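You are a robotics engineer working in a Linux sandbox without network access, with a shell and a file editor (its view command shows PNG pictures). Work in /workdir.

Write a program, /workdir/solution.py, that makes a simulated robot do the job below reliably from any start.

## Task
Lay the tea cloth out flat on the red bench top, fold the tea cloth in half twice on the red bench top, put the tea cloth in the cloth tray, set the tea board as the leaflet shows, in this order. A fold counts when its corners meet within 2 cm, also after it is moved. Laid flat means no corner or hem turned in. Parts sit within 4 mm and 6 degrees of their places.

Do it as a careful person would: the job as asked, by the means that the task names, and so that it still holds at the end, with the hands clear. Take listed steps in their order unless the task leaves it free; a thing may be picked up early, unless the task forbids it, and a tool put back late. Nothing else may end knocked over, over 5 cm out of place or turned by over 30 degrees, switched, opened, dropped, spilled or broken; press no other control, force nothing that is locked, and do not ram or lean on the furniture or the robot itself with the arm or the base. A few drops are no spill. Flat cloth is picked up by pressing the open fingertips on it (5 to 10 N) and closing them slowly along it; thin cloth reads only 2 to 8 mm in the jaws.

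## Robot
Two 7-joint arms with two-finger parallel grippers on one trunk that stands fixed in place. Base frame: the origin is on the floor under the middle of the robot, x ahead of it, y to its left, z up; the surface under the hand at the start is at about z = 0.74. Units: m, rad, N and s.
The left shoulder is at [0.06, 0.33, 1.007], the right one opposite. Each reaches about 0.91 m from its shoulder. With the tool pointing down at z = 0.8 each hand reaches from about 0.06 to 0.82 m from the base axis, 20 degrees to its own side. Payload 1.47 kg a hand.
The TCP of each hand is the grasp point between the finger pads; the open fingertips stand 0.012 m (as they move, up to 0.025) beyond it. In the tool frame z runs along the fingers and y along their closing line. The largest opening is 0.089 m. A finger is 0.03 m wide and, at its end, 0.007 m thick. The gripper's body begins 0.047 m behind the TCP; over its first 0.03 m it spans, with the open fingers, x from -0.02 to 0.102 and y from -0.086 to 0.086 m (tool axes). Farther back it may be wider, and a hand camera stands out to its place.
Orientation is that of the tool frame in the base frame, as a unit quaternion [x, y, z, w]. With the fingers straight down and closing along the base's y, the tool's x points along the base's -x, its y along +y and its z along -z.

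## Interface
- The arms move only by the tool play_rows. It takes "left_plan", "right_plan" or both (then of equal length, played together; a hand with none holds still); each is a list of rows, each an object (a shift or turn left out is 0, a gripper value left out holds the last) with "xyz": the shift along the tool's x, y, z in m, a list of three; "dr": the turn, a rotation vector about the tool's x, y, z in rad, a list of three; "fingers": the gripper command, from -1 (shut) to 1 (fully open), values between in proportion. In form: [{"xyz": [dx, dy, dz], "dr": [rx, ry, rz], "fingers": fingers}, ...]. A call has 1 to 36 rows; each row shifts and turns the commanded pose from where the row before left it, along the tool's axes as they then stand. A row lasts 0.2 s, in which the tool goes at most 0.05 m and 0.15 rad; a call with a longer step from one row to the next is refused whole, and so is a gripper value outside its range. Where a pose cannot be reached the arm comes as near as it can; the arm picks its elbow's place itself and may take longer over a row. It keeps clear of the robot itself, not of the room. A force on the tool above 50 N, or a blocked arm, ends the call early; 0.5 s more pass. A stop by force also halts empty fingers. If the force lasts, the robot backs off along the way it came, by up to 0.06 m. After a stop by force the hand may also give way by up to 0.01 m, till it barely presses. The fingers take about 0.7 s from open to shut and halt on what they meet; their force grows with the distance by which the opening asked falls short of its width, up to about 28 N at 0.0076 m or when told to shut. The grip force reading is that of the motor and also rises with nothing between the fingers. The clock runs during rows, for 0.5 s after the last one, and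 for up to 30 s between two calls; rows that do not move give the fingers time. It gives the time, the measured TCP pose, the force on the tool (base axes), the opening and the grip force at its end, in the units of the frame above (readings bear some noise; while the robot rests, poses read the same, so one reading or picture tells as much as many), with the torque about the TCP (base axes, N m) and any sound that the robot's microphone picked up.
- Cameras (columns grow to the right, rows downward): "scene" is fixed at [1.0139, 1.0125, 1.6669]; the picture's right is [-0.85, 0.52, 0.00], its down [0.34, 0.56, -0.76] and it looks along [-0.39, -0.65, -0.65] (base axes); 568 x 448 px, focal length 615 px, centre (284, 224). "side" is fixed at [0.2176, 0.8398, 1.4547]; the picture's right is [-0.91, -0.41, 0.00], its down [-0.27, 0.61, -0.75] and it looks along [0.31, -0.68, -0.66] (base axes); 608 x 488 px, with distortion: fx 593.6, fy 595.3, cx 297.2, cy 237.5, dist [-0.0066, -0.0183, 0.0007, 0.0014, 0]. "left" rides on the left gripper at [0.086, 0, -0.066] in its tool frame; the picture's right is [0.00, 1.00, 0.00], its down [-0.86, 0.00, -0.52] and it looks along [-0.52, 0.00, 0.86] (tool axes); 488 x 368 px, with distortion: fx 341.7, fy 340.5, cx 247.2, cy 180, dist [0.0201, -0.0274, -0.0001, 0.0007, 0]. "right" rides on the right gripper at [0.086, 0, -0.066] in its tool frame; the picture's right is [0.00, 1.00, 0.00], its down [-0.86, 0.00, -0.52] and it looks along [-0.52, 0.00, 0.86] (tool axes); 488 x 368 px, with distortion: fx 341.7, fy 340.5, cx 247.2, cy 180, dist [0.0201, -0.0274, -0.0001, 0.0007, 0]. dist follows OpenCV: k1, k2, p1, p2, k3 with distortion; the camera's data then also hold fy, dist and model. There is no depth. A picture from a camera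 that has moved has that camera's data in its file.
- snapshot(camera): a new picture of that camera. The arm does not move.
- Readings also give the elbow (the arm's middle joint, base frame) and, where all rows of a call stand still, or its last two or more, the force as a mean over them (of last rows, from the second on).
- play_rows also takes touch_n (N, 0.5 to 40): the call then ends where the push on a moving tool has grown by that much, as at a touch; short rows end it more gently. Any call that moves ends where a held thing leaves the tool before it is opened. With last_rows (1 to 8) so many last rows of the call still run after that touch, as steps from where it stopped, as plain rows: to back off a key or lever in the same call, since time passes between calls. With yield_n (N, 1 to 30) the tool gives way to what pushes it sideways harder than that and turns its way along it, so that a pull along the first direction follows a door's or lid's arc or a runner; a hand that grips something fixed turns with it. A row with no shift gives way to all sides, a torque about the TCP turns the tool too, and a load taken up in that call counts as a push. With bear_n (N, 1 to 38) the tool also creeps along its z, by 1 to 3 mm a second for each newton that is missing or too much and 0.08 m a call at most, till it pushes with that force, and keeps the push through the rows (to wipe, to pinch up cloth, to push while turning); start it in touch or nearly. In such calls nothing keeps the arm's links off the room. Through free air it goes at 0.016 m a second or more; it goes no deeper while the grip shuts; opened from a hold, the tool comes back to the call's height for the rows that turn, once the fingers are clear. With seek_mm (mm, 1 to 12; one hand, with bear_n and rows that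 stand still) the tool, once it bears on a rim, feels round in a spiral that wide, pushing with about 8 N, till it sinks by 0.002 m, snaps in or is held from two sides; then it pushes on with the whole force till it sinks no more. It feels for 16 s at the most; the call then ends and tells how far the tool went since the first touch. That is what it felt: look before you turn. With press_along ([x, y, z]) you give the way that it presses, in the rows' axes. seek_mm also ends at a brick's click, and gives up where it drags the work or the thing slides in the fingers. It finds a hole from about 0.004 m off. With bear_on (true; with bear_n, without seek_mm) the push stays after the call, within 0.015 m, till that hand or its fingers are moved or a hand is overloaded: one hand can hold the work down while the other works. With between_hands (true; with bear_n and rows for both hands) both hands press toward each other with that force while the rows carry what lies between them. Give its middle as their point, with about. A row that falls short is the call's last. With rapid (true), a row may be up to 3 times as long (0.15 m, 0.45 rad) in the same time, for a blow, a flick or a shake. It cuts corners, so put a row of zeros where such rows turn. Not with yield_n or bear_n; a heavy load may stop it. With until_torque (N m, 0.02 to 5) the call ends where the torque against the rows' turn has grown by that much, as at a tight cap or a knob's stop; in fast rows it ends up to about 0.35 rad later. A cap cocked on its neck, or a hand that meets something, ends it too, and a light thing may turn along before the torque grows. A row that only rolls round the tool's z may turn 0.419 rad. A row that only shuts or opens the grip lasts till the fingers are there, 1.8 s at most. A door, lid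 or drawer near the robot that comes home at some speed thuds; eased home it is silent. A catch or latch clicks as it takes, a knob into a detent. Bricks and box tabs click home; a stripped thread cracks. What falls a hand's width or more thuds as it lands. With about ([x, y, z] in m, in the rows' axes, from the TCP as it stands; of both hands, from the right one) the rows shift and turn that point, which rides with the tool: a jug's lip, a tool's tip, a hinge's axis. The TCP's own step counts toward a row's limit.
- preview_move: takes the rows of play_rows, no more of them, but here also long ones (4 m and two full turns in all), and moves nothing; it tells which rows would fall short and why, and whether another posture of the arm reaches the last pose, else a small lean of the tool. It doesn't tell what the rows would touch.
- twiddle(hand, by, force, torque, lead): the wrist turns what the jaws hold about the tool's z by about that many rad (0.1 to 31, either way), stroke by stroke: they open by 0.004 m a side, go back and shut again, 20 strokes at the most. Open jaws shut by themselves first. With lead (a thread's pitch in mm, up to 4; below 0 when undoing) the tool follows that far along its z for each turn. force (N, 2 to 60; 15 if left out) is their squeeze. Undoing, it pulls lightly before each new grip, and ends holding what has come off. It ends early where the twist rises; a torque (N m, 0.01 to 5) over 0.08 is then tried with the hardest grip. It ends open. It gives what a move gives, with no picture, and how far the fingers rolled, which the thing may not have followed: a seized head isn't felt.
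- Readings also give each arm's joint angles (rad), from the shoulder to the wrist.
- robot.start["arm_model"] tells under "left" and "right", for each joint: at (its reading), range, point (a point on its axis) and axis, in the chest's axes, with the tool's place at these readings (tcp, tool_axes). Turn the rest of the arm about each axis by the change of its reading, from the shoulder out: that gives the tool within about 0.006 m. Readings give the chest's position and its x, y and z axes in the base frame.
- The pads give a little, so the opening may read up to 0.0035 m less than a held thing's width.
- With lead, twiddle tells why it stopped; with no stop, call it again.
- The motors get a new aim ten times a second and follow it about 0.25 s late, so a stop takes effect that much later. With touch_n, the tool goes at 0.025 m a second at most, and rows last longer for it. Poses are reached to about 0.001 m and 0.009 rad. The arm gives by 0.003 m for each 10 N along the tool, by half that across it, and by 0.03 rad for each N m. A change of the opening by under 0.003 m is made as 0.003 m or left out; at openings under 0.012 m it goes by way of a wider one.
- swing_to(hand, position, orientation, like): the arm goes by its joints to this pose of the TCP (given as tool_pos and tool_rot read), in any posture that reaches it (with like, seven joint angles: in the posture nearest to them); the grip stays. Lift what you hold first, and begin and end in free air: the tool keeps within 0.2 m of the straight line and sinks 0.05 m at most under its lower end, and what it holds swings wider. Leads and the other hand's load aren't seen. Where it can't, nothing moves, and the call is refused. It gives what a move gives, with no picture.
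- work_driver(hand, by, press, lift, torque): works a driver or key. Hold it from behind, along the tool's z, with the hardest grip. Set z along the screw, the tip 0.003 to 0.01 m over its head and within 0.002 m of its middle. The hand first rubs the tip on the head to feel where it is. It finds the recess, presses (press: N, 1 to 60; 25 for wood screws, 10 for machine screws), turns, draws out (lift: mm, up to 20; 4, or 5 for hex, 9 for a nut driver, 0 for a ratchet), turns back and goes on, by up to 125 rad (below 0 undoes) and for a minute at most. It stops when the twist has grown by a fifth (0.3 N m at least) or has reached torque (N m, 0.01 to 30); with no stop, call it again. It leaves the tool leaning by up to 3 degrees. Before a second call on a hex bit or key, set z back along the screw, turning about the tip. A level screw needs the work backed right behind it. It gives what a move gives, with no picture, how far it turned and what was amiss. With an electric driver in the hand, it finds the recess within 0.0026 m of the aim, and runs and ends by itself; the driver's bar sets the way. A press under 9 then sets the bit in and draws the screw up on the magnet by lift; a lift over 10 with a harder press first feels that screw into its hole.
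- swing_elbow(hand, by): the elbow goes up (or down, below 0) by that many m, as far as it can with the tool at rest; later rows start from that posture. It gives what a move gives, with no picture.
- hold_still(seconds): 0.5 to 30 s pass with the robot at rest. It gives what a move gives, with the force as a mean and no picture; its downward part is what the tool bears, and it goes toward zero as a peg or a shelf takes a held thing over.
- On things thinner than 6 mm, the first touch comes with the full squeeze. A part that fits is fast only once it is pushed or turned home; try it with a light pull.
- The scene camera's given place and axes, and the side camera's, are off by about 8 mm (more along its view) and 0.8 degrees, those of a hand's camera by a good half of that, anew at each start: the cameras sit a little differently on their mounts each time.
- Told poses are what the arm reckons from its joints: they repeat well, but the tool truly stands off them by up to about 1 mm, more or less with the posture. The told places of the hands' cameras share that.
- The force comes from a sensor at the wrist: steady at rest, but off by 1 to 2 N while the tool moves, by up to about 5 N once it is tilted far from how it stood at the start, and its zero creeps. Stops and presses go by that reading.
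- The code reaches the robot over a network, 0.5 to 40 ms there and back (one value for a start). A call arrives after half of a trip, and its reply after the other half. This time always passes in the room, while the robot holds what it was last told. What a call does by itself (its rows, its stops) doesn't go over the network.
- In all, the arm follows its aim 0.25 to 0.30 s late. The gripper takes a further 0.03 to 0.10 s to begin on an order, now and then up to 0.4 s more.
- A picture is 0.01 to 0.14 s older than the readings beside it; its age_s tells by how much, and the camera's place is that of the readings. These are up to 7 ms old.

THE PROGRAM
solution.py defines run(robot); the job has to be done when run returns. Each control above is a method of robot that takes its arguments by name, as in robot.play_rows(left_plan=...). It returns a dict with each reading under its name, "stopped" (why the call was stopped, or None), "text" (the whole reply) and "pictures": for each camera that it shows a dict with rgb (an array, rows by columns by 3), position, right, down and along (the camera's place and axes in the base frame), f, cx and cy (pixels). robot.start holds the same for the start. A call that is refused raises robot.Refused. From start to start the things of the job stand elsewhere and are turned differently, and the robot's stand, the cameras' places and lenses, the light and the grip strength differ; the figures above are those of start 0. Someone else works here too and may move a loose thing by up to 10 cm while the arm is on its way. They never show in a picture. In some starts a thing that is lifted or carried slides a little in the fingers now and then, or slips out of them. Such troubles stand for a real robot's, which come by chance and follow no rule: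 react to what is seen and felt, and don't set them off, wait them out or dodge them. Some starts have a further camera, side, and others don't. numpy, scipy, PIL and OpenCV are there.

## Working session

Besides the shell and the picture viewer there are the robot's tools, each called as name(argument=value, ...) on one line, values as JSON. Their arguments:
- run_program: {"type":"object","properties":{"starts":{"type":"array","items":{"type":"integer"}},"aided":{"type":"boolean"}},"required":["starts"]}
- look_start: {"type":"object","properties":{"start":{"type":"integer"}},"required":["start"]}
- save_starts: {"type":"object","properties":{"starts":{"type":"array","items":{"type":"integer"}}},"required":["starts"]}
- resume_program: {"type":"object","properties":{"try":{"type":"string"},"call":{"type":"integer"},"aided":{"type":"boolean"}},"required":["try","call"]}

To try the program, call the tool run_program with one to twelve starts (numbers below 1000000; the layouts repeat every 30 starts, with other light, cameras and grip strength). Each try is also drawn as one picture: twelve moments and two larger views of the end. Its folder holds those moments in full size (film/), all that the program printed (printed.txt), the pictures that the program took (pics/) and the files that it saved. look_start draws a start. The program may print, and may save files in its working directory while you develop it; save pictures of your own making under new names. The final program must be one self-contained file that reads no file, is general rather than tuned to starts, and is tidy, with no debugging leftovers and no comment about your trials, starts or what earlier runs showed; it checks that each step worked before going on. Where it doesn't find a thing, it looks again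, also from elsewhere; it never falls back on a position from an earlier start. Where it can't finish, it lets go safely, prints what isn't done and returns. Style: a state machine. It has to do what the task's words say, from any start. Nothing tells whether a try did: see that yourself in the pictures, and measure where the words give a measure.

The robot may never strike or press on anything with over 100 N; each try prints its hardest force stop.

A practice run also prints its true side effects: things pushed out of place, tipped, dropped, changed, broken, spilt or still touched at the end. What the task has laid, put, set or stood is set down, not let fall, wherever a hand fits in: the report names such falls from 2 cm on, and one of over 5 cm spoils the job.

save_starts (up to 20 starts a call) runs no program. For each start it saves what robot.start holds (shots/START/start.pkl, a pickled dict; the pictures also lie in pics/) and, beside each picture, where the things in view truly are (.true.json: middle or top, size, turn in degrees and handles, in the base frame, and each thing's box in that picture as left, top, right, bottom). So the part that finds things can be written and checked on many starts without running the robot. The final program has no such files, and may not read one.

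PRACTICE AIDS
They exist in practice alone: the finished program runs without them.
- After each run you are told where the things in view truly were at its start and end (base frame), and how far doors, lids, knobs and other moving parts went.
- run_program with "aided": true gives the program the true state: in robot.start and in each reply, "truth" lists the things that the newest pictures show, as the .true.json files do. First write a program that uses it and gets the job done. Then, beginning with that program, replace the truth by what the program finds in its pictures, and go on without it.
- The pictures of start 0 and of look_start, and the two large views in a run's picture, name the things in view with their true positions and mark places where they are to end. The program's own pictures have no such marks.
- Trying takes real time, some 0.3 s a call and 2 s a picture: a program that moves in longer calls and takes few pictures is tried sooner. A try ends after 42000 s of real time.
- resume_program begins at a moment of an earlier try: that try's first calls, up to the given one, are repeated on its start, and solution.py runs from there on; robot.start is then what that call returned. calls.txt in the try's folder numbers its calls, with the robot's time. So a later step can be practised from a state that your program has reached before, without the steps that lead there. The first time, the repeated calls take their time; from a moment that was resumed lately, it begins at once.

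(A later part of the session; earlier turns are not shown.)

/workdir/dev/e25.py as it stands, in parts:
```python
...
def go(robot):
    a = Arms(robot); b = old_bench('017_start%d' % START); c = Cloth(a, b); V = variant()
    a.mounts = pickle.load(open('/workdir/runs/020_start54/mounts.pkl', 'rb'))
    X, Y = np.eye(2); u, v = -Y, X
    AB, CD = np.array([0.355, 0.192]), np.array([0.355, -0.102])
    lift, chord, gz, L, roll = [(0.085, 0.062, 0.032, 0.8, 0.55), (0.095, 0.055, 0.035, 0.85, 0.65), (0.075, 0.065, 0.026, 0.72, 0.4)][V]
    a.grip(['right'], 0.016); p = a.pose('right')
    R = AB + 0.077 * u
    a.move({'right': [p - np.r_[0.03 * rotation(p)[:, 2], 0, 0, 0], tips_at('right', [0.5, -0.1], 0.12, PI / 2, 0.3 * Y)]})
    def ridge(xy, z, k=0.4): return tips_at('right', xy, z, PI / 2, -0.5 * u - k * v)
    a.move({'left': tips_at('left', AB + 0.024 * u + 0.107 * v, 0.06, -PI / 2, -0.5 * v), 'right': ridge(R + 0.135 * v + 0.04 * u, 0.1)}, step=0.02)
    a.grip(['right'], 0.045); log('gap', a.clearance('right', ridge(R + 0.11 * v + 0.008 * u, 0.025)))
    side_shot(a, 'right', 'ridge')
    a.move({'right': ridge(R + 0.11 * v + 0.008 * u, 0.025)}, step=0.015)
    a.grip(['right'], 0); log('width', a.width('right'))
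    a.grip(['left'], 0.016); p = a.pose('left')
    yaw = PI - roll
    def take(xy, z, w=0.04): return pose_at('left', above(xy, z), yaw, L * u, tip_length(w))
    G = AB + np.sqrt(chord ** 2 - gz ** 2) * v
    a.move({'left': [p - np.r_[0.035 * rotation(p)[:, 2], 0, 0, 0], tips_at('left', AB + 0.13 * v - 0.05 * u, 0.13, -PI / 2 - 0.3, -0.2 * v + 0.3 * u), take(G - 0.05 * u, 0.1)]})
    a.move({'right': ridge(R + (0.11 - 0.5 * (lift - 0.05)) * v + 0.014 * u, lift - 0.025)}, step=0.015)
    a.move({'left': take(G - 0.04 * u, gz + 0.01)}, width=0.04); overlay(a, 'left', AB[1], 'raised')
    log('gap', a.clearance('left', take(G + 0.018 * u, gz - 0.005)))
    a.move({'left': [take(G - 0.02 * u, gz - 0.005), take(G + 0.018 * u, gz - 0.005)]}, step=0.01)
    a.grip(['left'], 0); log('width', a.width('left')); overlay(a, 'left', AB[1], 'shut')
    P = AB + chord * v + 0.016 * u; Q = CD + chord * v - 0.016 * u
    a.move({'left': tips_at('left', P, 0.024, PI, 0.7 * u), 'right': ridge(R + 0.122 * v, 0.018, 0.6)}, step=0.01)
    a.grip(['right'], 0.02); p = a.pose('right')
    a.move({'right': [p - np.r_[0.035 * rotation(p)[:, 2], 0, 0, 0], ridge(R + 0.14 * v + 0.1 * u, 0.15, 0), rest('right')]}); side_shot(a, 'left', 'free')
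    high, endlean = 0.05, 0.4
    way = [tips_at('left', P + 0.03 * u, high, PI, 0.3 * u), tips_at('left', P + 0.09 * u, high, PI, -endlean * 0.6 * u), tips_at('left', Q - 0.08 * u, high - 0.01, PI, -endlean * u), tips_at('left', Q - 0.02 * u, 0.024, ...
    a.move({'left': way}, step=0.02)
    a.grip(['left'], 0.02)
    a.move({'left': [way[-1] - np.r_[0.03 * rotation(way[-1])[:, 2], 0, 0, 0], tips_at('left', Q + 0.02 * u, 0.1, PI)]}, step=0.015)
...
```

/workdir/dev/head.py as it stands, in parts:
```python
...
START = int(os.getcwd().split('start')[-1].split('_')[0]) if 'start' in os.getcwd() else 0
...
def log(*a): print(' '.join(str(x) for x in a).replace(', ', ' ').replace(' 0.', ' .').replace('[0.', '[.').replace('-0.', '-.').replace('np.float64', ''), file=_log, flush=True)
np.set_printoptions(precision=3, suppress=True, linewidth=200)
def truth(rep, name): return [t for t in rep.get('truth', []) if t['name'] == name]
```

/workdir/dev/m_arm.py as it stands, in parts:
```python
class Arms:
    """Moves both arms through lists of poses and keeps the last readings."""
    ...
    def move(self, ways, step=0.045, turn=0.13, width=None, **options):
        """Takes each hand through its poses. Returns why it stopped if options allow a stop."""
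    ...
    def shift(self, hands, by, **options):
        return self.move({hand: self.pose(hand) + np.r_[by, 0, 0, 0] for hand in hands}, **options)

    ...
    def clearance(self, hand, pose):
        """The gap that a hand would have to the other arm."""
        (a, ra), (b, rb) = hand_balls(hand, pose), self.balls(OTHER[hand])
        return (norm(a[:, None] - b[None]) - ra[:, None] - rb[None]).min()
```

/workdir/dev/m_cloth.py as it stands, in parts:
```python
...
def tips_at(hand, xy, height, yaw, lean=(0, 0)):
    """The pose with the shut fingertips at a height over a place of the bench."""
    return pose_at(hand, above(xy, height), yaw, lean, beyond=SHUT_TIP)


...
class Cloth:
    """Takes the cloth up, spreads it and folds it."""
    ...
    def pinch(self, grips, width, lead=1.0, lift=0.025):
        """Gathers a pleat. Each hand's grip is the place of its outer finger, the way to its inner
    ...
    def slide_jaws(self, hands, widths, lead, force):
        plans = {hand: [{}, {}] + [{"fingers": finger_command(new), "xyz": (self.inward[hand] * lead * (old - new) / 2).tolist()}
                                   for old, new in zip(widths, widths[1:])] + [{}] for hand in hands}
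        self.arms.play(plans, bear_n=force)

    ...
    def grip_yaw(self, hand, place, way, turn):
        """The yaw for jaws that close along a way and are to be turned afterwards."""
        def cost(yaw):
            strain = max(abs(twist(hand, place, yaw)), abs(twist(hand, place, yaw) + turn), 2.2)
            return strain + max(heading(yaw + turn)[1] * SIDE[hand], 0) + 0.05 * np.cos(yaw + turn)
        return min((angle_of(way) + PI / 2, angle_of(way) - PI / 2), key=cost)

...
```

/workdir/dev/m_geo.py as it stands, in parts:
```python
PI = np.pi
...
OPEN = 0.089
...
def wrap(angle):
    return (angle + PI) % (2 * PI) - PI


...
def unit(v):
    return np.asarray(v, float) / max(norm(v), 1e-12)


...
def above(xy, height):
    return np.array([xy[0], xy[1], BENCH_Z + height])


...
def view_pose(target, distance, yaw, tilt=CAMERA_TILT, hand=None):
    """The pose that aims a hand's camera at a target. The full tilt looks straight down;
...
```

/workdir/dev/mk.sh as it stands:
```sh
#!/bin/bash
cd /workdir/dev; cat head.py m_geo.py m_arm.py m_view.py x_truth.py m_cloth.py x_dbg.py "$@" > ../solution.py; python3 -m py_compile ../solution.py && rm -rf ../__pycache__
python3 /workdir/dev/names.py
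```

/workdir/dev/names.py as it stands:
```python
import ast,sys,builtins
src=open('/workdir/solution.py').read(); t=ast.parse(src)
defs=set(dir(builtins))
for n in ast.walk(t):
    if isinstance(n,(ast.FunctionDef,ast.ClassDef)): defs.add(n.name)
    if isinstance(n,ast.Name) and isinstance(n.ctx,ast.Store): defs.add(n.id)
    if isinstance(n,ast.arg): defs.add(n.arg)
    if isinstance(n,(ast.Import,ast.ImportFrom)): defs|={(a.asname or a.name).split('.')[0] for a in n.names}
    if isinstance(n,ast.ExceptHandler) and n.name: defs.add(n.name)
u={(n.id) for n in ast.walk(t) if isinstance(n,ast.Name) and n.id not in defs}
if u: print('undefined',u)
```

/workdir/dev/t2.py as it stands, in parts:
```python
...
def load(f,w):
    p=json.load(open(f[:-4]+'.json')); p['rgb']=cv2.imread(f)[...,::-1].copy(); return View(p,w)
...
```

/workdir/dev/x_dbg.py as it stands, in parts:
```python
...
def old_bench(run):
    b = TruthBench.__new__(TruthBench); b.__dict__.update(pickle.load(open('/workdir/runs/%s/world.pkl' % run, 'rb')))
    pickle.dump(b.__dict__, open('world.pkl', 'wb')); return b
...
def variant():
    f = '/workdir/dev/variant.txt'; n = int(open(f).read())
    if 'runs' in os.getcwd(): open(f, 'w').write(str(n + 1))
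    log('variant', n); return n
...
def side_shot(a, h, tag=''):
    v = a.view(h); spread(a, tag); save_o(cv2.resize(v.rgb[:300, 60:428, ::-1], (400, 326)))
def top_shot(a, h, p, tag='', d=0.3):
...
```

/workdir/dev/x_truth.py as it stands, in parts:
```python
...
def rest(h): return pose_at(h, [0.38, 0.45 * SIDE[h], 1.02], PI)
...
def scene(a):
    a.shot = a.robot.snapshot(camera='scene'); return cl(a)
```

```bash
cd /workdir && dev/mk.sh e25.py && cat dev/variant.txt && cat dev/e20.py dev/e23.py dev/e11.py dev/e12.py && cat dev/head.py dev/rows.sh
```

```text
0
def line_fold(c, ends, way, yaws, outs, w, end_shift, trail, lean, tag):
    a = c.arms; H = list(ends)
    a.move({k: [pose_at(k, above(ends[k] - 0.25 * outs[k], 0.13), yaws[k], outs[k]), pose_at(k, above(ends[k], 0.04), yaws[k], outs[k], tip_length(w))] for k in H}, width=w)
    for k in H: a.shift([k], [0, 0, -0.048], step=0.005, touch_n=3); c.inward[k] = np.zeros(3)
    c.slide_jaws(H, np.r_[np.arange(w, 0.0125, -0.006), 0], 0, 9); a.shift(H, [0, 0, 0.01]); log(tag, 'widths', [round(1000 * a.width(k), 1) for k in H])
    track = lay_track(0.149 - w / 2 + 0.008, 0.03)
    P = {k: [tips_at(k, ends[k] + end_shift + trail * far, max(high, 0.02), yaws[k], outs[k] + trail * lean * (1 - (high - 0.01) / track[0][1])) for far, high in track] for k in H}
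    a.move({k: [tips_at(k, a.tip(k), 0.19, yaws[k], outs[k]), P[k][0] + [0, 0, 0.03, 0, 0, 0], P[k][0]] for k in H}, step=0.03)
    a.shot = a.robot.snapshot(camera='scene'); spread(a, 'hang')
    a.move({k: P[k][1:] for k in H}, step=0.02)
    a.grip(H, 0.016)
    a.move({k: [P[k][-1] - np.r_[0.03 * rotation(P[k][-1])[:, 2], 0, 0, 0], tips_at(k, ends[k] + end_shift - 0.04 * trail - 0.25 * outs[k], 0.13, yaws[k], outs[k])] for k in H}, step=0.02)
    for k in H[::-1]: a.move({k: rest(k)})
def go(robot):
    a = Arms(robot); b = old_bench('017_start%d' % START); c = Cloth(a, b); V = variant()
    a.mounts = pickle.load(open('/workdir/runs/020_start54/mounts.pkl', 'rb'))
    w1, w2 = [(0.04, 0.06), (0.046, 0.046), (0.034, 0.04)][V]
    X, Y = np.eye(2); Z = np.zeros(2)
    line_fold(c, {'left': np.array([0.5045, 0.176]), 'right': np.array([0.5055, -0.094])}, X, {'left': -PI / 2, 'right': PI / 2}, {h: Z for h in HANDS}, w1, -0.02 * X, -X, 0.8, 'first')
    a.move({'right': [view_pose(above([0.47, -0.1], 0.1), 0.2, PI / 2, -0.5), view_pose(above([0.47, -0.1], 0.01), 0.2, PI / 2, -0.45)]}, width=OPEN)
    v = a.view('right'); spread(a, 'once'); save_o(cv2.resize(v.rgb[::-1, ::-1, ::-1][70:270, 124:364], None, fx=1.6, fy=1.6)); a.move({'right': rest('right')})
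    s = c.look('left', distance=0.45); a.move({'left': rest('left')})
    M = (s.quad + np.roll(s.quad, 1, 0)) / 2; far, near = M[np.argmax(M[:, 0])], M[np.argmin(M[:, 0])]; u = unit(far - near)
    line_fold(c, {'left': far - 0.012 * u, 'right': near + 0.012 * u}, across(u), {'left': angle_of(-u), 'right': angle_of(u)}, {'left': -0.2 * u, 'right': 0.2 * u}, w2, 0.08 * Y, -across(u), 0.7, 'second')
    top_shot(a, 'left', (far + near) / 2 + 0.03 * Y, 'end')
def face_grip(c, taker, edge, inward, wide, narrow, loose, depth=0.018, ml=0.35, inset=0.042):
    a = c.arms; maker = OTHER[taker]
    place = edge + inset * inward; yaw = angle_of(-inward); lean = -ml * inward
    tyaw = c.grip_yaw(taker, edge, inward, 0)
    def low(xy, z): return pose_at(taker, above(xy, z), tyaw, 0.68 * inward, tip_length(0.03))
    a.move({maker: [pose_at(maker, above(place + 0.02 * inward, 0.13), yaw, lean), pose_at(maker, above(place, 0.04), yaw, lean, tip_length(wide))]}, width=wide)
    a.shift([maker], [0, 0, -0.048], step=0.005, touch_n=3); c.inward[maker] = np.zeros(3)
    c.slide_jaws([maker], np.linspace(wide, narrow, 6), 0, 9)
    a.move({taker: [low(edge - 0.05 * inward, 0.12), low(edge - 0.03 * inward, 0.03), low(edge - 0.02 * inward, 0.016)]}, width=0.03)
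    side_shot(a, taker, 'tunnel')
    a.move({taker: low(edge + depth * inward, 0.016)}, step=0.008)
    a.grip([taker], loose)
    up = a.pose(maker) + np.r_[0.02 * inward, 0.05, 0, 0, 0]
    a.shift([maker], [0, 0, 0.006], width=narrow + 0.012, rapid=False)
    a.move({maker: up}, rapid=False)
    a.move({maker: [up, pose_at(maker, above(place + 0.1 * inward, 0.18), yaw, lean), rest(maker)]})
    if loose: a.grip([taker], 0)
    log('width', a.width(taker)); side_shot(a, taker, 'free')
    return tyaw
def go(robot):
    a = Arms(robot); b = old_bench('017_start%d' % START); c = Cloth(a, b); V = variant()
    a.mounts = pickle.load(open('/workdir/runs/020_start54/mounts.pkl', 'rb'))
    X, Y = np.eye(2)
    first, last = np.array([0.429, 0.190]), np.array([0.429, -0.103]); u = unit(last - first)
    high, endlean, narrow, loose, ml, inset = [(0.05, 0.4, 0.066, 0.013, 0.35, 0.042), (0.05, 0.4, 0.063, 0, 0.35, 0.042), (0.05, 0.4, 0.058, 0.013, 0.25, 0.055), (0.05, 0.4, 0.07, 0, 0.35, 0.042)][V]
    yaw = face_grip(c, 'left', first, u, 0.086, narrow, loose, ml=ml, inset=inset)
    p, q = first + 0.018 * u, last - 0.018 * u
    way = [tips_at('left', p + 0.03 * u, high, yaw, 0.3 * u), tips_at('left', p + 0.09 * u, high, yaw, -endlean * 0.6 * u), tips_at('left', q - 0.08 * u, high - 0.01, yaw, -endlean * u), tips_at('left', q - 0.02 * u, 0.024, yaw, -endlean * u), tips_at('left', q, 0.018, yaw, -endlean * u)]
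    a.move({'left': way}, step=0.02); pass
    a.grip(['left'], 0.02)
    a.move({'left': [way[-1] - np.r_[0.03 * rotation(way[-1])[:, 2], 0, 0, 0], tips_at('left', q + 0.02 * u, 0.1, yaw)]}, step=0.015)
    top_shot(a, 'left', [0.43, -0.03], 'end')
    place = last - 0.022 * u + [0.035, 0]
    a.move({'left': [tips_at('left', place, z, -PI / 2) for z in (0.1, 0.035)]}, width=0.014)
    a.shift(['left'], [0, 0, -0.04], step=0.005, touch_n=2)
    c.inward['left'] = rotation(a.pose('left')).T @ np.r_[X, 0]
    c.slide_jaws(['left'], np.linspace(0.014, 0.086, 10), 1, 4)
    a.shift(['left'], [0, 0, 0.04], step=0.02, rapid=False)
    top_shot(a, 'left', [0.43, -0.03], 'smoothed')
def best_pair(s):
    best = (-9, None, None)
    for i, p in enumerate(s.corners):
        for q in s.corners[:i]:
            d = norm(p.at - q.at); t = (q.at - p.at) / max(d, 1e-6)
            hp, hq = max(p.hems, key=lambda h: h.way @ t), max(q.hems, key=lambda h: -h.way @ t)
            if not 0.24 < d < 0.315 or min(hp.way @ t, -hq.way @ t) < 0.9: continue
            score = sum(min(h.length, 0.15) for k in (p, q) for h in k.hems) - 0.5 * (p.skew + q.skew) - 8 * max(0.288 - d, 0)
            if score > best[0]: best = (score, p, q)
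    return best
def go(robot):
    a = Arms(robot); b = TruthBench(a); c = Cloth(a, b)
    h = 'left'
    c.take_ridge(h, b.heap + 0.02 * heading(START * 1.3)); st(a, 'ridge', [h])
    a.move({h: tips_at(h, b.heap, 0.32, PI)})
    for k in range(6):
        tip = c.hanging_tip(h, 0.43 if k else 0.32); L = -tip[2]; log('L', L)
        if L > 0.315: break
        h = c.take_tip(h, tip)
    g = OTHER[h]
    for k in range(3):
        u = c.lay_kite(h, L)
        s = c.look(g, (-0.03, -SIDE[h] * 0.03))
        K = max(s.corners, key=lambda k: k.at @ u); i = int(K.hems[1].length > K.hems[0].length); log('kite', K)
        if not c.pinch_hem(g, K, i, 0.07, np.clip(K.hems[i].length - 0.085, 0, 0.05)): return
        c.lay_pair(1, 0.255, 0.42, h)
        c.unpinch([g]); c.retire([g])
        s = c.look(g, (-0.03, -SIDE[h] * 0.03)); A = a.tip(h)[:2]
        K = max(s.corners, key=lambda k: k.at[0]); i = int(np.argmax([m.way @ unit(A - K.at) for m in K.hems])); log('D', K)
        if K.hems[1 - i].length >= 0.06 and K.hems[i].length >= 0.07 and K.skew < 0.3: break
        a.move({h: tips_at(h, c.zone, 0.43, -SIDE[h] * PI / 2), g: rest(g)})
    else: return
    if not c.pinch_hem(g, K, i, PLEAT): return
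    c.lay_pair(-1, 0.29, 0.32, h, -SIDE[g] * 0.04)
    a.grip([h], 0.05); c.retire([h]); c.unpinch([g]); c.retire([g])
    for k in range(4):
        s = c.look('left', distance=0.53); a.move({'left': rest('left')})
        t = truth(a.shot, 'tea cloth')[0]; C = np.array(t['own_corners'])
        if t['lies_open'] > 0.93 and norm(C - np.roll(C, 1, 0)).min() > 0.283: break
        if k == 3: return
        score, p, q = best_pair(s); log('best', score, p, q)
        if p is None: return
        trail = c.pinch_pair(p.at, q.at, s.centre - p.at)
        if not trail: return
        c.lay_pair(trail, 0.285, norm(a.tip('left') - a.tip('right')) + 0.03)
        c.unpinch(HANDS); c.retire(HANDS)
    log('FLAT at', a.last['time'])
    if not c.fold_first(s): return
    s = c.look('left', distance=0.45)
    if not c.fold_second(s): return
    s = c.look('left', distance=0.4)
def untuck(c, s, i):
    a = c.arms; tip = s.tips[i]; way = unit(s.centre - tip); h = 'left' if tip[1] > s.centre[1] else 'right'; g = OTHER[h]
    yaw = c.grip_yaw(h, tip, way, 0)
    c.pinch({h: (tip + way * 0.04, way, yaw)}, PLEAT); p = a.tip(h)[:2]
    a.move({h: tips_at(h, p, 0.07, yaw)})
    a.move({g: view_pose(above(p, 0.04), 0.25, side_bearing(g), -0.7)}, width=OPEN); a.view(g); cl(a); st(a, 'up', [h]); a.move({g: rest(g)})
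    a.move({h: [tips_at(h, p - 0.02 * way, 0.04, yaw), tips_at(h, p + 0.04 * way, 0.004, yaw), tips_at(h, p, 0.004, yaw)]}, step=0.01)
    c.unpinch([h]); c.retire([h])
def go(robot):
    a = Arms(robot); b = old_bench('017_start%d' % START); c = Cloth(a, b)
    def look(d=0.53):
        s = c.look('left', distance=d); a.move({'left': rest('left')}); return s
    s = look()
    if START == 14:
        untuck(c, s, int(np.argmax(s.cuts))); s = look()
    if START != 54: c.smooth(s); s = look()
    def err(s):
        C = np.array(truth(a.shot, 'tea cloth')[0]['own_corners']); log('centre err', (s.quad.mean(0) - C.mean(0)[:2]) * 1000)
    err(s)
    for h in HANDS: c.calibrate(h, s)
    s = c.look('right'); err(s); a.move({'right': rest('right')})
    s = look(); err(s); pickle.dump(a.mounts, open('mounts.pkl', 'wb'))
    if not c.fold_first(s): return
    s = look(0.45)
    if not c.fold_second(s): return
    s = look(0.4)
    t = truth(b.W, 'cloth tray')[0]; tray = np.array(t['centre'][:2])
    c.carry_to_tray(s, np.array([0, -1.0]), tray, np.radians(t['yaw']))
    a.move({'left': view_pose(above(tray, 0), 0.4, PI)}, width=OPEN); v = a.view('left'); cl(a); save_o(cv2.resize(v.rgb[::-1, ::-1, ::-1][:, 60:428], (400, 400)))
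import numpy as np, cv2, json, pickle, os, sys
from collections import namedtuple
from scipy import ndimage, optimize, spatial
from scipy.spatial.transform import Rotation as Rot
START = int(os.getcwd().split('start')[-1].split('_')[0]) if 'start' in os.getcwd() else 0
_log = open('log.txt', 'a') if 'runs' in os.getcwd() else sys.stdout
def log(*a): print(' '.join(str(x) for x in a).replace(', ', ' ').replace(' 0.', ' .').replace('[0.', '[.').replace('-0.', '-.').replace('np.float64', ''), file=_log, flush=True)
np.set_printoptions(precision=3, suppress=True, linewidth=200)
def truth(rep, name): return [t for t in rep.get('truth', []) if t['name'] == name]
#!/bin/bash
# rows.sh N cols scale : logs and o*.png of the newest N runs
cd /workdir; D=$(ls -d runs/* | tail -$1)
for d in $D; do echo "== $d"; sed -E 's/([0-9]\.[0-9]{3})[0-9]+/\1/g; s/ (\.[0-9]{4})[0-9]+/ \1/g; s/array//g' $d/log.txt | cut -c1-170; done
python3 - $2 $3 $D <<'P'
import sys,glob,cv2,numpy as np; sys.path.insert(0,'/workdir/dev'); from mont import mont
cols=int(sys.argv[1]); F=[];L=[]
for d in sys.argv[3:]:
    f=sorted(glob.glob(d+'/o*.png')); f+=['']*(-len(f)%cols); F+=f; L+=[d[5:8]+' '+x.split('/')[-1][:-4] for x in f]
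mont([f if f else np.zeros((9,9,3),np.uint8) for f in F],'view/a.png',cols,float(sys.argv[2]),L)
P
```

resume_program(try="runs/033_start54", call=148, aided=true)

```text
start 54: the program ran to its end; ended at 328 s after 24 calls; force stops 0; side effects: none; picture: runs/054_start54/film.png
truly, at the start (base frame, m): tea cloth middle [0.564, 0.074, 0.756], its own corners [[0.572, 0.166, 0.745], [0.509, 0.107, 0.742], [0.489, 0.039, 0.751], [0.618, 0.04, 0.741]], 25% lying open; red bench top top [0.675, 0.08, 0.74], turned -90.0 degrees; tray top [0.604, 0.427, 0.745], turned -98.0 degrees; tea board middle [0.38, 0.402, 0.751], turned -89.0 degrees; brewing pot middle [0.358, -0.353, 0.771], turned -105.0 degrees; leaf caddy middle [0.76, -0.22, 0.772], turned 23.0 degrees; tasting cup middle [0.332, 0.196, 0.759], turned 97.0 degrees; tasting cup middle [0.605, -0.215, 0.759], turned 14.0 degrees; tasting cup middle [0.357, 0.045, 0.759], turned -95.0 degrees; tasting cup middle [0.635, -0.443, 0.759], turned -17.0 degrees; tea strainer middle [0.478, -0.196, 0.762], turned -110.0 degrees; pot lid middle [0.369, -0.26, 0.755], turned 165.0 degrees; cloth tray middle [0.604, 0.427, 0.749], turned -98.0 degrees
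truly, at the end (base frame, m): tea cloth middle [0.425, -0.004, 0.747], its own corners [[0.36, -0.093, 0.75], [0.36, -0.098, 0.741], [0.333, 0.1, 0.741], [0.375, -0.094, 0.75]], 32% lying open; red bench top top [0.675, 0.08, 0.74], turned -90.0 degrees; tray top [0.604, 0.427, 0.745], turned -98.0 degrees; tea board middle [0.38, 0.402, 0.751], turned -89.0 degrees; brewing pot middle [0.358, -0.353, 0.771], turned -105.0 degrees; leaf caddy middle [0.76, -0.22, 0.772], turned 23.0 degrees; tasting cup middle [0.331, 0.582, 0.759], turned 166.0 degrees; tasting cup middle [0.605, -0.215, 0.759], turned 14.0 degrees; tasting cup middle [0.449, -0.275, 0.759], turned -123.0 degrees; tasting cup middle [0.635, -0.443, 0.759], turned -17.0 degrees; tea strainer middle [0.478, -0.196, 0.762], turned -110.0 degrees; pot lid middle [0.369, -0.26, 0.755], turned 165.0 degrees
```

```bash
cd /workdir && dev/rows.sh 1 5 0.8
```

```text
== runs/054_start54
variant 0
gap .0050
ridge max2d 299 max3d 299 [[1 -146 9] [2 -150 1] [-2 146 1] [-2 149 3]] top .812
width .0024
raised max2d 298 max3d 298 [[-9 -146 9] [-7 -150 1] [8 147 1] [10 148 2]] top .835
[[.374 .192 .741] [.376 .193 .742]]
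gap .0684
width .0015
shut max2d 296 max3d 296 [[-11 -145 9] [-9 -149 1] [8 147 1] [11 146 3]] top .835
[[.376 .191 .741] [.379 .19 .743]]
free max2d 293 max3d 293 [[-8 -142 9] [-8 -147 1] [3 146 2] [12 144 12]] top .772
end max2d 200 max3d 200 [[3 -47 10] [3 -52 1] [-24 146 1] [18 -48 10]] top .777
```

View /workdir/view/a.png

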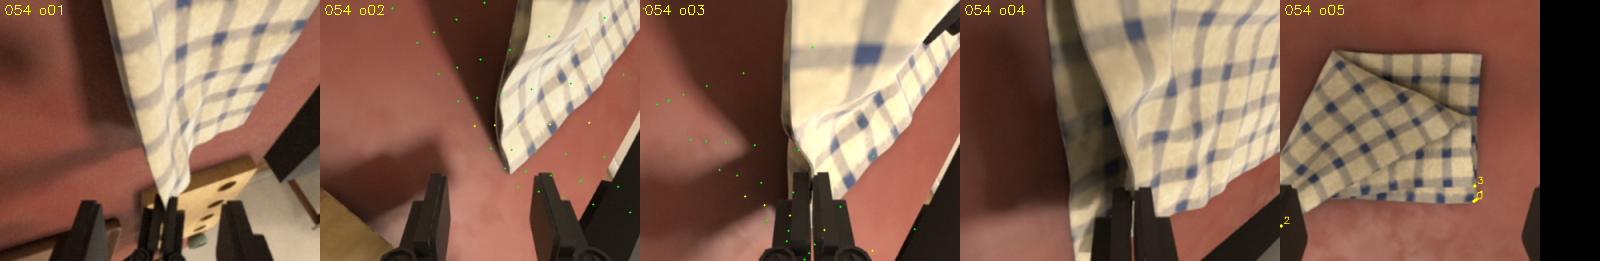

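```bash
cd /workdir && python3 -c "
import cv2,numpy as np
a=[cv2.resize(cv2.imread('runs/054_start54/o0%d.png'%i),None,fx=1.6,fy=1.6) for i in (2,3)]
cv2.imwrite('view/a.png',np.hstack(a))"
```

```text
(no output)
```

View /workdir/view/a.png

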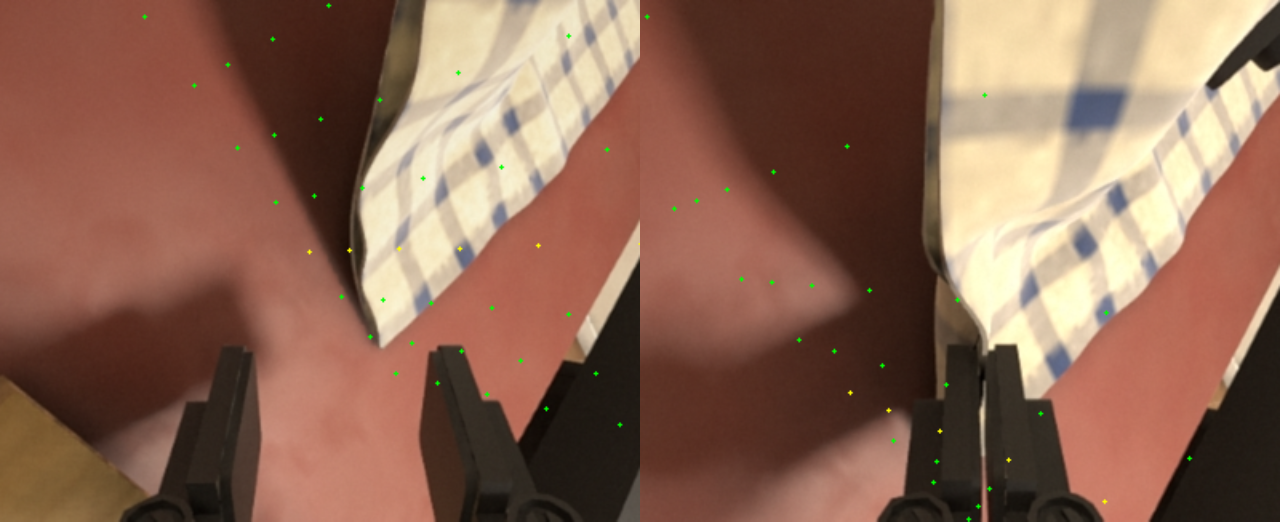

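```bash
cd /workdir && python3 - <<'P'
s=open('dev/e25.py').read()
s=s.replace("[(0.085, 0.062, 0.032, 0.8, 0.55), (0.095, 0.055, 0.035, 0.85, 0.65), (0.075, 0.065, 0.026, 0.72, 0.4)][V]","[(0.085, 0.074, 0.038, 0.8, 0.7), (0.075, 0.074, 0.03, 0.8, 0.55), (0.10, 0.07, 0.05, 0.85, 1.0)][V]")
s=s.replace("G = AB + np.sqrt(chord ** 2 - gz ** 2) * v\n","G = AB + (0.02 + np.sqrt(chord ** 2 - gz ** 2)) * v\n")
s=s.replace("    log('gap', a.clearance('left', take(G + 0.018","    AB = np.array(truth(a.shot, 'tea cloth')[0]['own_corners'])[2:, :2].mean(0); G = AB + np.sqrt(chord ** 2 - gz ** 2) * v\n    log('gap', a.clearance('left', take(G + 0.018")
s=s.replace("P = AB + chord * v + 0.016 * u","P = np.array([0.358, AB[1]]) + chord * v + 0.016 * u")
open('dev/e25.py','w').write(s)
P
echo 0 > dev/variant.txt; dev/mk.sh e25.py; python3 dev/mock.py 54 | tail -3
```

```text
free max2d 417 max3d 417 [[147 148 2] [147 -148 2] [-147 -148 2] [-147 148 2]] top .742
end max2d 417 max3d 417 [[147 148 2] [147 -148 2] [-147 -148 2] [-147 148 2]] top .742
calls 21 time 49.90000000000001
```

resume_program(try="runs/033_start54", call=148, aided=true)

```text
start 54: the program ran to its end; ended at 327 s after 24 calls; force stops 0; side effects: none; picture: runs/055_start54/film.png
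truly, at the start (base frame, m): tea cloth middle [0.564, 0.074, 0.756], its own corners [[0.572, 0.166, 0.745], [0.509, 0.107, 0.742], [0.489, 0.039, 0.751], [0.618, 0.04, 0.741]], 25% lying open; red bench top top [0.675, 0.08, 0.74], turned -90.0 degrees; tray top [0.604, 0.427, 0.745], turned -98.0 degrees; tea board middle [0.38, 0.402, 0.751], turned -89.0 degrees; brewing pot middle [0.358, -0.353, 0.771], turned -105.0 degrees; leaf caddy middle [0.76, -0.22, 0.772], turned 23.0 degrees; tasting cup middle [0.332, 0.196, 0.759], turned 97.0 degrees; tasting cup middle [0.605, -0.215, 0.759], turned 14.0 degrees; tasting cup middle [0.357, 0.045, 0.759], turned -95.0 degrees; tasting cup middle [0.635, -0.443, 0.759], turned -17.0 degrees; tea strainer middle [0.478, -0.196, 0.762], turned -110.0 degrees; pot lid middle [0.369, -0.26, 0.755], turned 165.0 degrees; cloth tray middle [0.604, 0.427, 0.749], turned -98.0 degrees
truly, at the end (base frame, m): tea cloth middle [0.436, -0.035, 0.745], its own corners [[0.36, -0.102, 0.749], [0.36, -0.106, 0.741], [0.357, -0.08, 0.748], [0.362, -0.087, 0.749]], 26% lying open; red bench top top [0.675, 0.08, 0.74], turned -90.0 degrees; tray top [0.604, 0.427, 0.745], turned -98.0 degrees; tea board middle [0.38, 0.402, 0.751], turned -89.0 degrees; brewing pot middle [0.358, -0.353, 0.771], turned -105.0 degrees; leaf caddy middle [0.76, -0.22, 0.772], turned 23.0 degrees; tasting cup middle [0.331, 0.582, 0.759], turned 166.0 degrees; tasting cup middle [0.605, -0.215, 0.759], turned 14.0 degrees; tasting cup middle [0.449, -0.275, 0.759], turned -123.0 degrees; tasting cup middle [0.635, -0.443, 0.759], turned -17.0 degrees; tea strainer middle [0.478, -0.196, 0.762], turned -110.0 degrees; pot lid middle [0.369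, -0.26, 0.755], turned 165.0 degrees
```

resume_program(try="runs/033_start54", call=148, aided=true)

```text
start 54: the program ran to its end; ended at 327 s after 24 calls; force stops 0; side effects: none; picture: runs/056_start54/film.png
truly, at the start (base frame, m): tea cloth middle [0.564, 0.074, 0.756], its own corners [[0.572, 0.166, 0.745], [0.509, 0.107, 0.742], [0.489, 0.039, 0.751], [0.618, 0.04, 0.741]], 25% lying open; red bench top top [0.675, 0.08, 0.74], turned -90.0 degrees; tray top [0.604, 0.427, 0.745], turned -98.0 degrees; tea board middle [0.38, 0.402, 0.751], turned -89.0 degrees; brewing pot middle [0.358, -0.353, 0.771], turned -105.0 degrees; leaf caddy middle [0.76, -0.22, 0.772], turned 23.0 degrees; tasting cup middle [0.332, 0.196, 0.759], turned 97.0 degrees; tasting cup middle [0.605, -0.215, 0.759], turned 14.0 degrees; tasting cup middle [0.357, 0.045, 0.759], turned -95.0 degrees; tasting cup middle [0.635, -0.443, 0.759], turned -17.0 degrees; tea strainer middle [0.478, -0.196, 0.762], turned -110.0 degrees; pot lid middle [0.369, -0.26, 0.755], turned 165.0 degrees; cloth tray middle [0.604, 0.427, 0.749], turned -98.0 degrees
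truly, at the end (base frame, m): tea cloth middle [0.433, -0.036, 0.744], its own corners [[0.358, -0.101, 0.748], [0.359, -0.106, 0.741], [0.355, -0.089, 0.749], [0.359, -0.098, 0.75]], 26% lying open; red bench top top [0.675, 0.08, 0.74], turned -90.0 degrees; tray top [0.604, 0.427, 0.745], turned -98.0 degrees; tea board middle [0.38, 0.402, 0.751], turned -89.0 degrees; brewing pot middle [0.358, -0.353, 0.771], turned -105.0 degrees; leaf caddy middle [0.76, -0.22, 0.772], turned 23.0 degrees; tasting cup middle [0.331, 0.582, 0.759], turned 166.0 degrees; tasting cup middle [0.605, -0.215, 0.759], turned 14.0 degrees; tasting cup middle [0.449, -0.275, 0.759], turned -123.0 degrees; tasting cup middle [0.635, -0.443, 0.759], turned -17.0 degrees; tea strainer middle [0.478, -0.196, 0.762], turned -110.0 degrees; pot lid middle [0.369, -0.26, 0.755], turned 165.0 degrees
```

resume_program(try="runs/033_start54", call=148, aided=true)

```text
start 54: the program ran to its end; ended at 329 s after 24 calls; force stops 0; side effects: none; picture: runs/057_start54/film.png
truly, at the start (base frame, m): tea cloth middle [0.564, 0.074, 0.756], its own corners [[0.572, 0.166, 0.745], [0.509, 0.107, 0.742], [0.489, 0.039, 0.751], [0.618, 0.04, 0.741]], 25% lying open; red bench top top [0.675, 0.08, 0.74], turned -90.0 degrees; tray top [0.604, 0.427, 0.745], turned -98.0 degrees; tea board middle [0.38, 0.402, 0.751], turned -89.0 degrees; brewing pot middle [0.358, -0.353, 0.771], turned -105.0 degrees; leaf caddy middle [0.76, -0.22, 0.772], turned 23.0 degrees; tasting cup middle [0.332, 0.196, 0.759], turned 97.0 degrees; tasting cup middle [0.605, -0.215, 0.759], turned 14.0 degrees; tasting cup middle [0.357, 0.045, 0.759], turned -95.0 degrees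; tasting cup middle [0.635, -0.443, 0.759], turned -17.0 degrees; tea strainer middle [0.478, -0.196, 0.762], turned -110.0 degrees; pot lid middle [0.369, -0.26, 0.755], turned 165.0 degrees; cloth tray middle [0.604, 0.427, 0.749], turned -98.0 degrees
truly, at the end (base frame, m): tea cloth middle [0.425, -0.01, 0.747], its own corners [[0.361, -0.094, 0.749], [0.362, -0.099, 0.741], [0.312, 0.034, 0.741], [0.37, -0.041, 0.751]], 32% lying open; red bench top top [0.675, 0.08, 0.74], turned -90.0 degrees; tray top [0.604, 0.427, 0.745], turned -98.0 degrees; tea board middle [0.38, 0.402, 0.751], turned -89.0 degrees; brewing pot middle [0.358, -0.353, 0.771], turned -105.0 degrees; leaf caddy middle [0.76, -0.22, 0.772], turned 23.0 degrees; tasting cup middle [0.331, 0.582, 0.759], turned 166.0 degrees; tasting cup middle [0.605, -0.215, 0.759], turned 14.0 degrees; tasting cup middle [0.449, -0.275, 0.759], turned -123.0 degrees; tasting cup middle [0.635, -0.443, 0.759], turned -17.0 degrees; tea strainer middle [0.478, -0.196, 0.762], turned -110.0 degrees; pot lid middle [0.369, -0.26, 0.755], turned 165.0 degrees
```

```bash
cd /workdir && dev/rows.sh 3 5 0.8
```

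```text
== runs/055_start54
variant 0
gap .0048
ridge max2d 299 max3d 299 [[1 -146 9] [2 -150 1] [-2 146 1] [-2 149 3]] top .812
width .0024
raised max2d 299 max3d 299 [[-9 -146 9] [-8 -150 1] [7 147 1] [10 148 2]] top .834
[[.373 .192 .741] [.376 .193 .742]]
gap .0581
width .0024
shut max2d 299 max3d 299 [[-10 -146 9] [-9 -150 1] [9 147 1] [11 148 2]] top .834
[[.376 .192 .741] [.378 .193 .742]]
free max2d 289 max3d 289 [[-5 -142 9] [-5 -146 1] [2 144 1] [8 144 7]] top .778
end max2d 26 max3d 27 [[0 -8 9] [0 -12 1] [-3 14 8] [2 7 9]] top .765
== runs/056_start54
variant 1
gap .0050
ridge max2d 299 max3d 299 [[1 -146 9] [2 -150 1] [-2 146 1] [-2 149 3]] top .812
width .0024
raised max2d 298 max3d 298 [[-8 -145 9] [-7 -150 1] [6 147 1] [8 148 2]] top .824
[[.37 .191 .741] [.372 .192 .742]]
gap .0571
width .0024
shut max2d 299 max3d 299 [[-10 -146 9] [-8 -150 1] [7 148 1] [9 149 2]] top .824
[[.372 .192 .741] [.374 .193 .742]]
free max2d 291 max3d 291 [[-4 -142 9] [-4 -146 1] [1 144 3] [6 145 6]] top .78
end max2d 17 max3d 19 [[0 -3 8] [1 -7 1] [-3 10 9] [1 1 10]] top .758
== runs/057_start54
variant 2
gap .0048
ridge max2d 299 max3d 299 [[1 -146 9] [2 -150 1] [-2 146 1] [-2 149 3]] top .812
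width .0024
raised max2d 295 max3d 295 [[-17 -143 9] [-15 -147 1] [14 145 1] [17 146 2]] top .851
[[.392 .19 .741] [.395 .191 .742]]
gap .0573
width .0015
shut max2d 294 max3d 294 [[-18 -143 9] [-16 -147 1] [16 144 1] [18 145 2]] top .851
[[.395 .19 .741] [.397 .191 .742]]
free max2d 292 max3d 292 [[-7 -143 9] [-6 -147 1] [5 144 1] [7 146 2]] top .774
end max2d 142 max3d 142 [[10 -44 9] [11 -49 1] [-39 84 1] [19 9 11]] top .766
```

View /workdir/view/a.png

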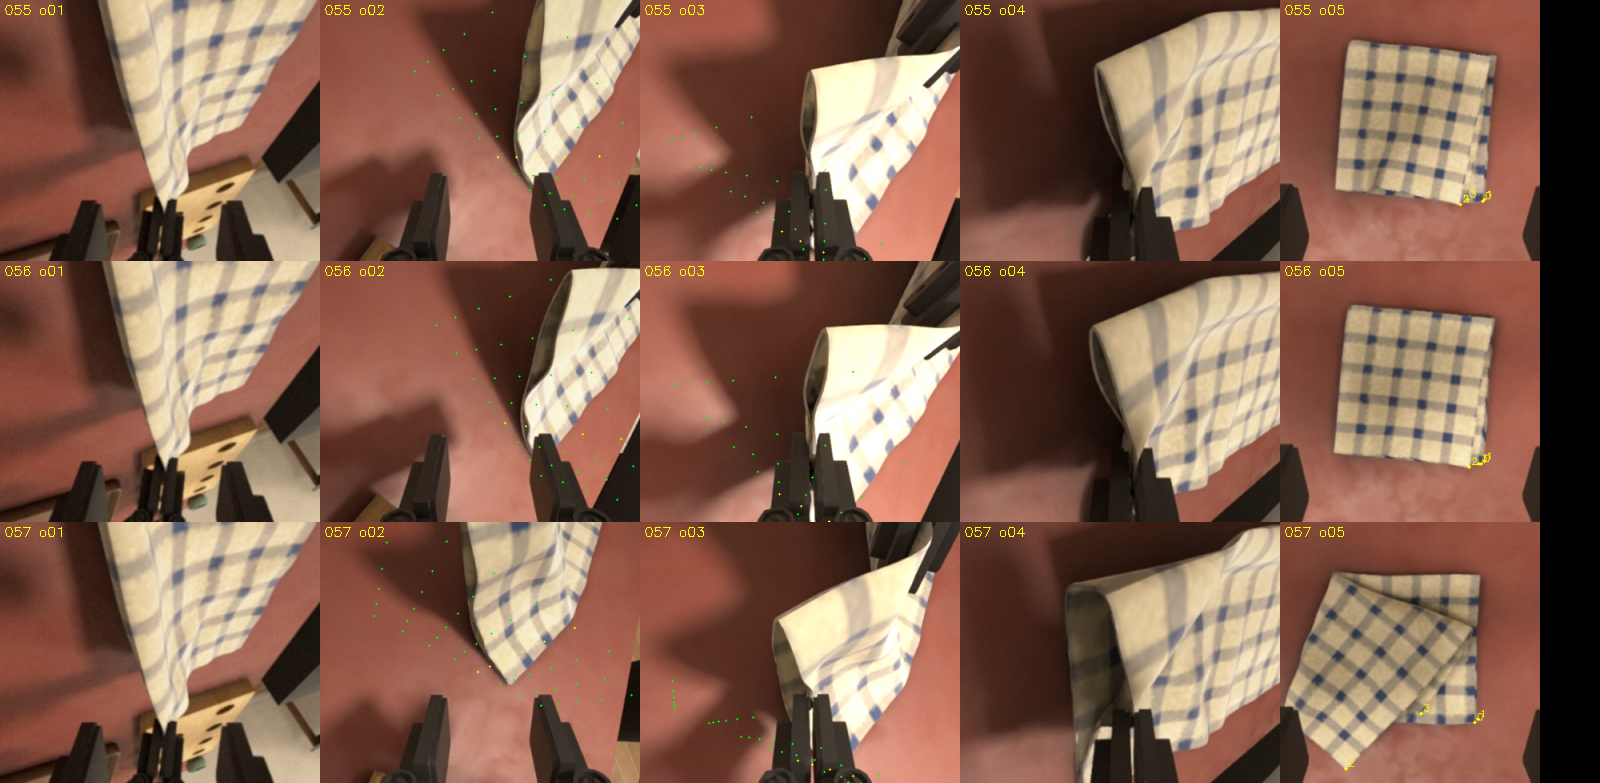

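```bash
cd /workdir; tail -4 runs/056_start54/calls.txt | cut -c1-200
cat > dev/e26.py <<'P'
def go(robot):
    a = Arms(robot); b = old_bench('017_start%d' % START); c = Cloth(a, b); V = variant()
    a.mounts = pickle.load(open('/workdir/runs/020_start54/mounts.pkl', 'rb'))
    X, Y = np.eye(2); centre = np.array([0.433, -0.033]); h = 'left'
    t = truth(b.W, 'cloth tray')[0]; tray = np.array(t['centre'][:2]); turn = wrap(4 * np.radians(t['yaw'])) / 4
    way, w, off = [(X, 0.075, [0, -0.01]), (Y, 0.075, [-0.01, 0]), (unit([1, 1]), 0.075, [-0.015, -0.015]), (unit([1, -1]), 0.075, [-0.015, -0.015])][V]
    yaw = c.grip_yaw(h, centre, way, 0); place = centre + off
    c.pinch({h: (place - way * (w / 2 + 0.0035), way, yaw)}, w, 0, 0.02)
    a.move({h: tips_at(h, place, 0.09, yaw)}, step=0.02)
    a.move({'right': view_pose(above(place, 0.05), 0.25, PI * 0.62, -0.6)}, width=OPEN); side_shot(a, 'right', 'up'); a.move({'right': rest('right')})
    goal = tray + Rot.from_euler('z', turn).as_matrix()[:2, :2] @ off
    a.move({h: [tips_at(h, goal, 0.1, yaw + turn), tips_at(h, goal, 0.03, yaw + turn)]}, step=0.03); scene(a)
    a.shift([h], [0, 0, -0.03], step=0.005, touch_n=3)
    c.slide_jaws([h], np.r_[0.003, np.arange(0.012, w + 0.008, 0.006)], 0, 6)
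    a.shift([h], [0, 0, 0.04], step=0.02, rapid=False)
    top_shot(a, h, tray, 'end')
P
echo 0 > dev/variant.txt; dev/mk.sh e26.py; python3 dev/mock.py 54 | tail -3
```

```text
169 323.6 s play_rows
170 325.4 s play_rows
171 327.1 s play_rows
172 327.1 s snapshot
up max2d 417 max3d 417 [[147 148 2] [147 -148 2] [-147 -148 2] [-147 148 2]] top .742
end max2d 417 max3d 417 [[147 148 2] [147 -148 2] [-147 -148 2] [-147 148 2]] top .742
calls 13 time 40.5
```

resume_program(try="runs/056_start54", call=172, aided=true)

```text
start 54: the program ran to its end; ended at 363 s after 15 calls; force stops 0; side effects: none; picture: runs/058_start54/film.png
truly, at the start (base frame, m): tea cloth middle [0.564, 0.074, 0.756], its own corners [[0.572, 0.166, 0.745], [0.509, 0.107, 0.742], [0.489, 0.039, 0.751], [0.618, 0.04, 0.741]], 25% lying open; red bench top top [0.675, 0.08, 0.74], turned -90.0 degrees; tray top [0.604, 0.427, 0.745], turned -98.0 degrees; tea board middle [0.38, 0.402, 0.751], turned -89.0 degrees; brewing pot middle [0.358, -0.353, 0.771], turned -105.0 degrees; leaf caddy middle [0.76, -0.22, 0.772], turned 23.0 degrees; tasting cup middle [0.332, 0.196, 0.759], turned 97.0 degrees; tasting cup middle [0.605, -0.215, 0.759], turned 14.0 degrees; tasting cup middle [0.357, 0.045, 0.759], turned -95.0 degrees; tasting cup middle [0.635, -0.443, 0.759], turned -17.0 degrees; tea strainer middle [0.478, -0.196, 0.762], turned -110.0 degrees; pot lid middle [0.369, -0.26, 0.755], turned 165.0 degrees; cloth tray middle [0.604, 0.427, 0.749], turned -98.0 degrees
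truly, at the end (base frame, m): tea cloth middle [0.594, 0.423, 0.756], its own corners [[0.531, 0.363, 0.749], [0.565, 0.358, 0.746], [0.525, 0.374, 0.751], [0.528, 0.366, 0.752]], 22% lying open; red bench top top [0.675, 0.08, 0.74], turned -90.0 degrees; tray top [0.604, 0.427, 0.745], turned -98.0 degrees; tea board middle [0.38, 0.402, 0.751], turned -89.0 degrees; brewing pot middle [0.358, -0.353, 0.771], turned -105.0 degrees; leaf caddy middle [0.76, -0.22, 0.772], turned 23.0 degrees; tasting cup middle [0.331, 0.582, 0.759], turned 166.0 degrees; tasting cup middle [0.605, -0.215, 0.759], turned 14.0 degrees; tasting cup middle [0.449, -0.275, 0.759], turned -123.0 degrees; tasting cup middle [0.635, -0.443, 0.759], turned -17.0 degrees; tea strainer middle [0.478, -0.196, 0.762], turned -110.0 degrees; pot lid middle [0.369, -0.26, 0.755], turned 165.0 degrees; cloth tray middle [0.604, 0.427, 0.749], turned -98.0 degrees; lid middle [0.955, 0.58, 0.844], turned -90.0 degrees; candy jar middle [0.955, 0.58, 0.794], turned -90.0 degrees
```

resume_program(try="runs/056_start54", call=172, aided=true)

```text
start 54: the program ran to its end; ended at 355 s after 15 calls; force stops 0; side effects: none; picture: runs/059_start54/film.png
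truly, at the start (base frame, m): tea cloth middle [0.564, 0.074, 0.756], its own corners [[0.572, 0.166, 0.745], [0.509, 0.107, 0.742], [0.489, 0.039, 0.751], [0.618, 0.04, 0.741]], 25% lying open; red bench top top [0.675, 0.08, 0.74], turned -90.0 degrees; tray top [0.604, 0.427, 0.745], turned -98.0 degrees; tea board middle [0.38, 0.402, 0.751], turned -89.0 degrees; brewing pot middle [0.358, -0.353, 0.771], turned -105.0 degrees; leaf caddy middle [0.76, -0.22, 0.772], turned 23.0 degrees; tasting cup middle [0.332, 0.196, 0.759], turned 97.0 degrees; tasting cup middle [0.605, -0.215, 0.759], turned 14.0 degrees; tasting cup middle [0.357, 0.045, 0.759], turned -95.0 degrees; tasting cup middle [0.635, -0.443, 0.759], turned -17.0 degrees; tea strainer middle [0.478, -0.196, 0.762], turned -110.0 degrees; pot lid middle [0.369, -0.26, 0.755], turned 165.0 degrees; cloth tray middle [0.604, 0.427, 0.749], turned -98.0 degrees
truly, at the end (base frame, m): tea cloth middle [0.605, 0.435, 0.754], its own corners [[0.53, 0.397, 0.746], [0.54, 0.463, 0.746], [0.521, 0.382, 0.753], [0.528, 0.37, 0.751]], 24% lying open; red bench top top [0.675, 0.08, 0.74], turned -90.0 degrees; tray top [0.604, 0.427, 0.745], turned -98.0 degrees; tea board middle [0.38, 0.402, 0.751], turned -89.0 degrees; brewing pot middle [0.358, -0.353, 0.771], turned -105.0 degrees; leaf caddy middle [0.76, -0.22, 0.772], turned 23.0 degrees; tasting cup middle [0.331, 0.582, 0.759], turned 166.0 degrees; tasting cup middle [0.605, -0.215, 0.759], turned 14.0 degrees; tasting cup middle [0.449, -0.275, 0.759], turned -123.0 degrees; tasting cup middle [0.635, -0.443, 0.759], turned -17.0 degrees; tea strainer middle [0.478, -0.196, 0.762], turned -110.0 degrees; pot lid middle [0.369, -0.26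, 0.755], turned 165.0 degrees; cloth tray middle [0.604, 0.427, 0.749], turned -98.0 degrees; lid middle [0.955, 0.58, 0.844], turned -90.0 degrees; candy jar middle [0.955, 0.58, 0.794], turned -90.0 degrees
```

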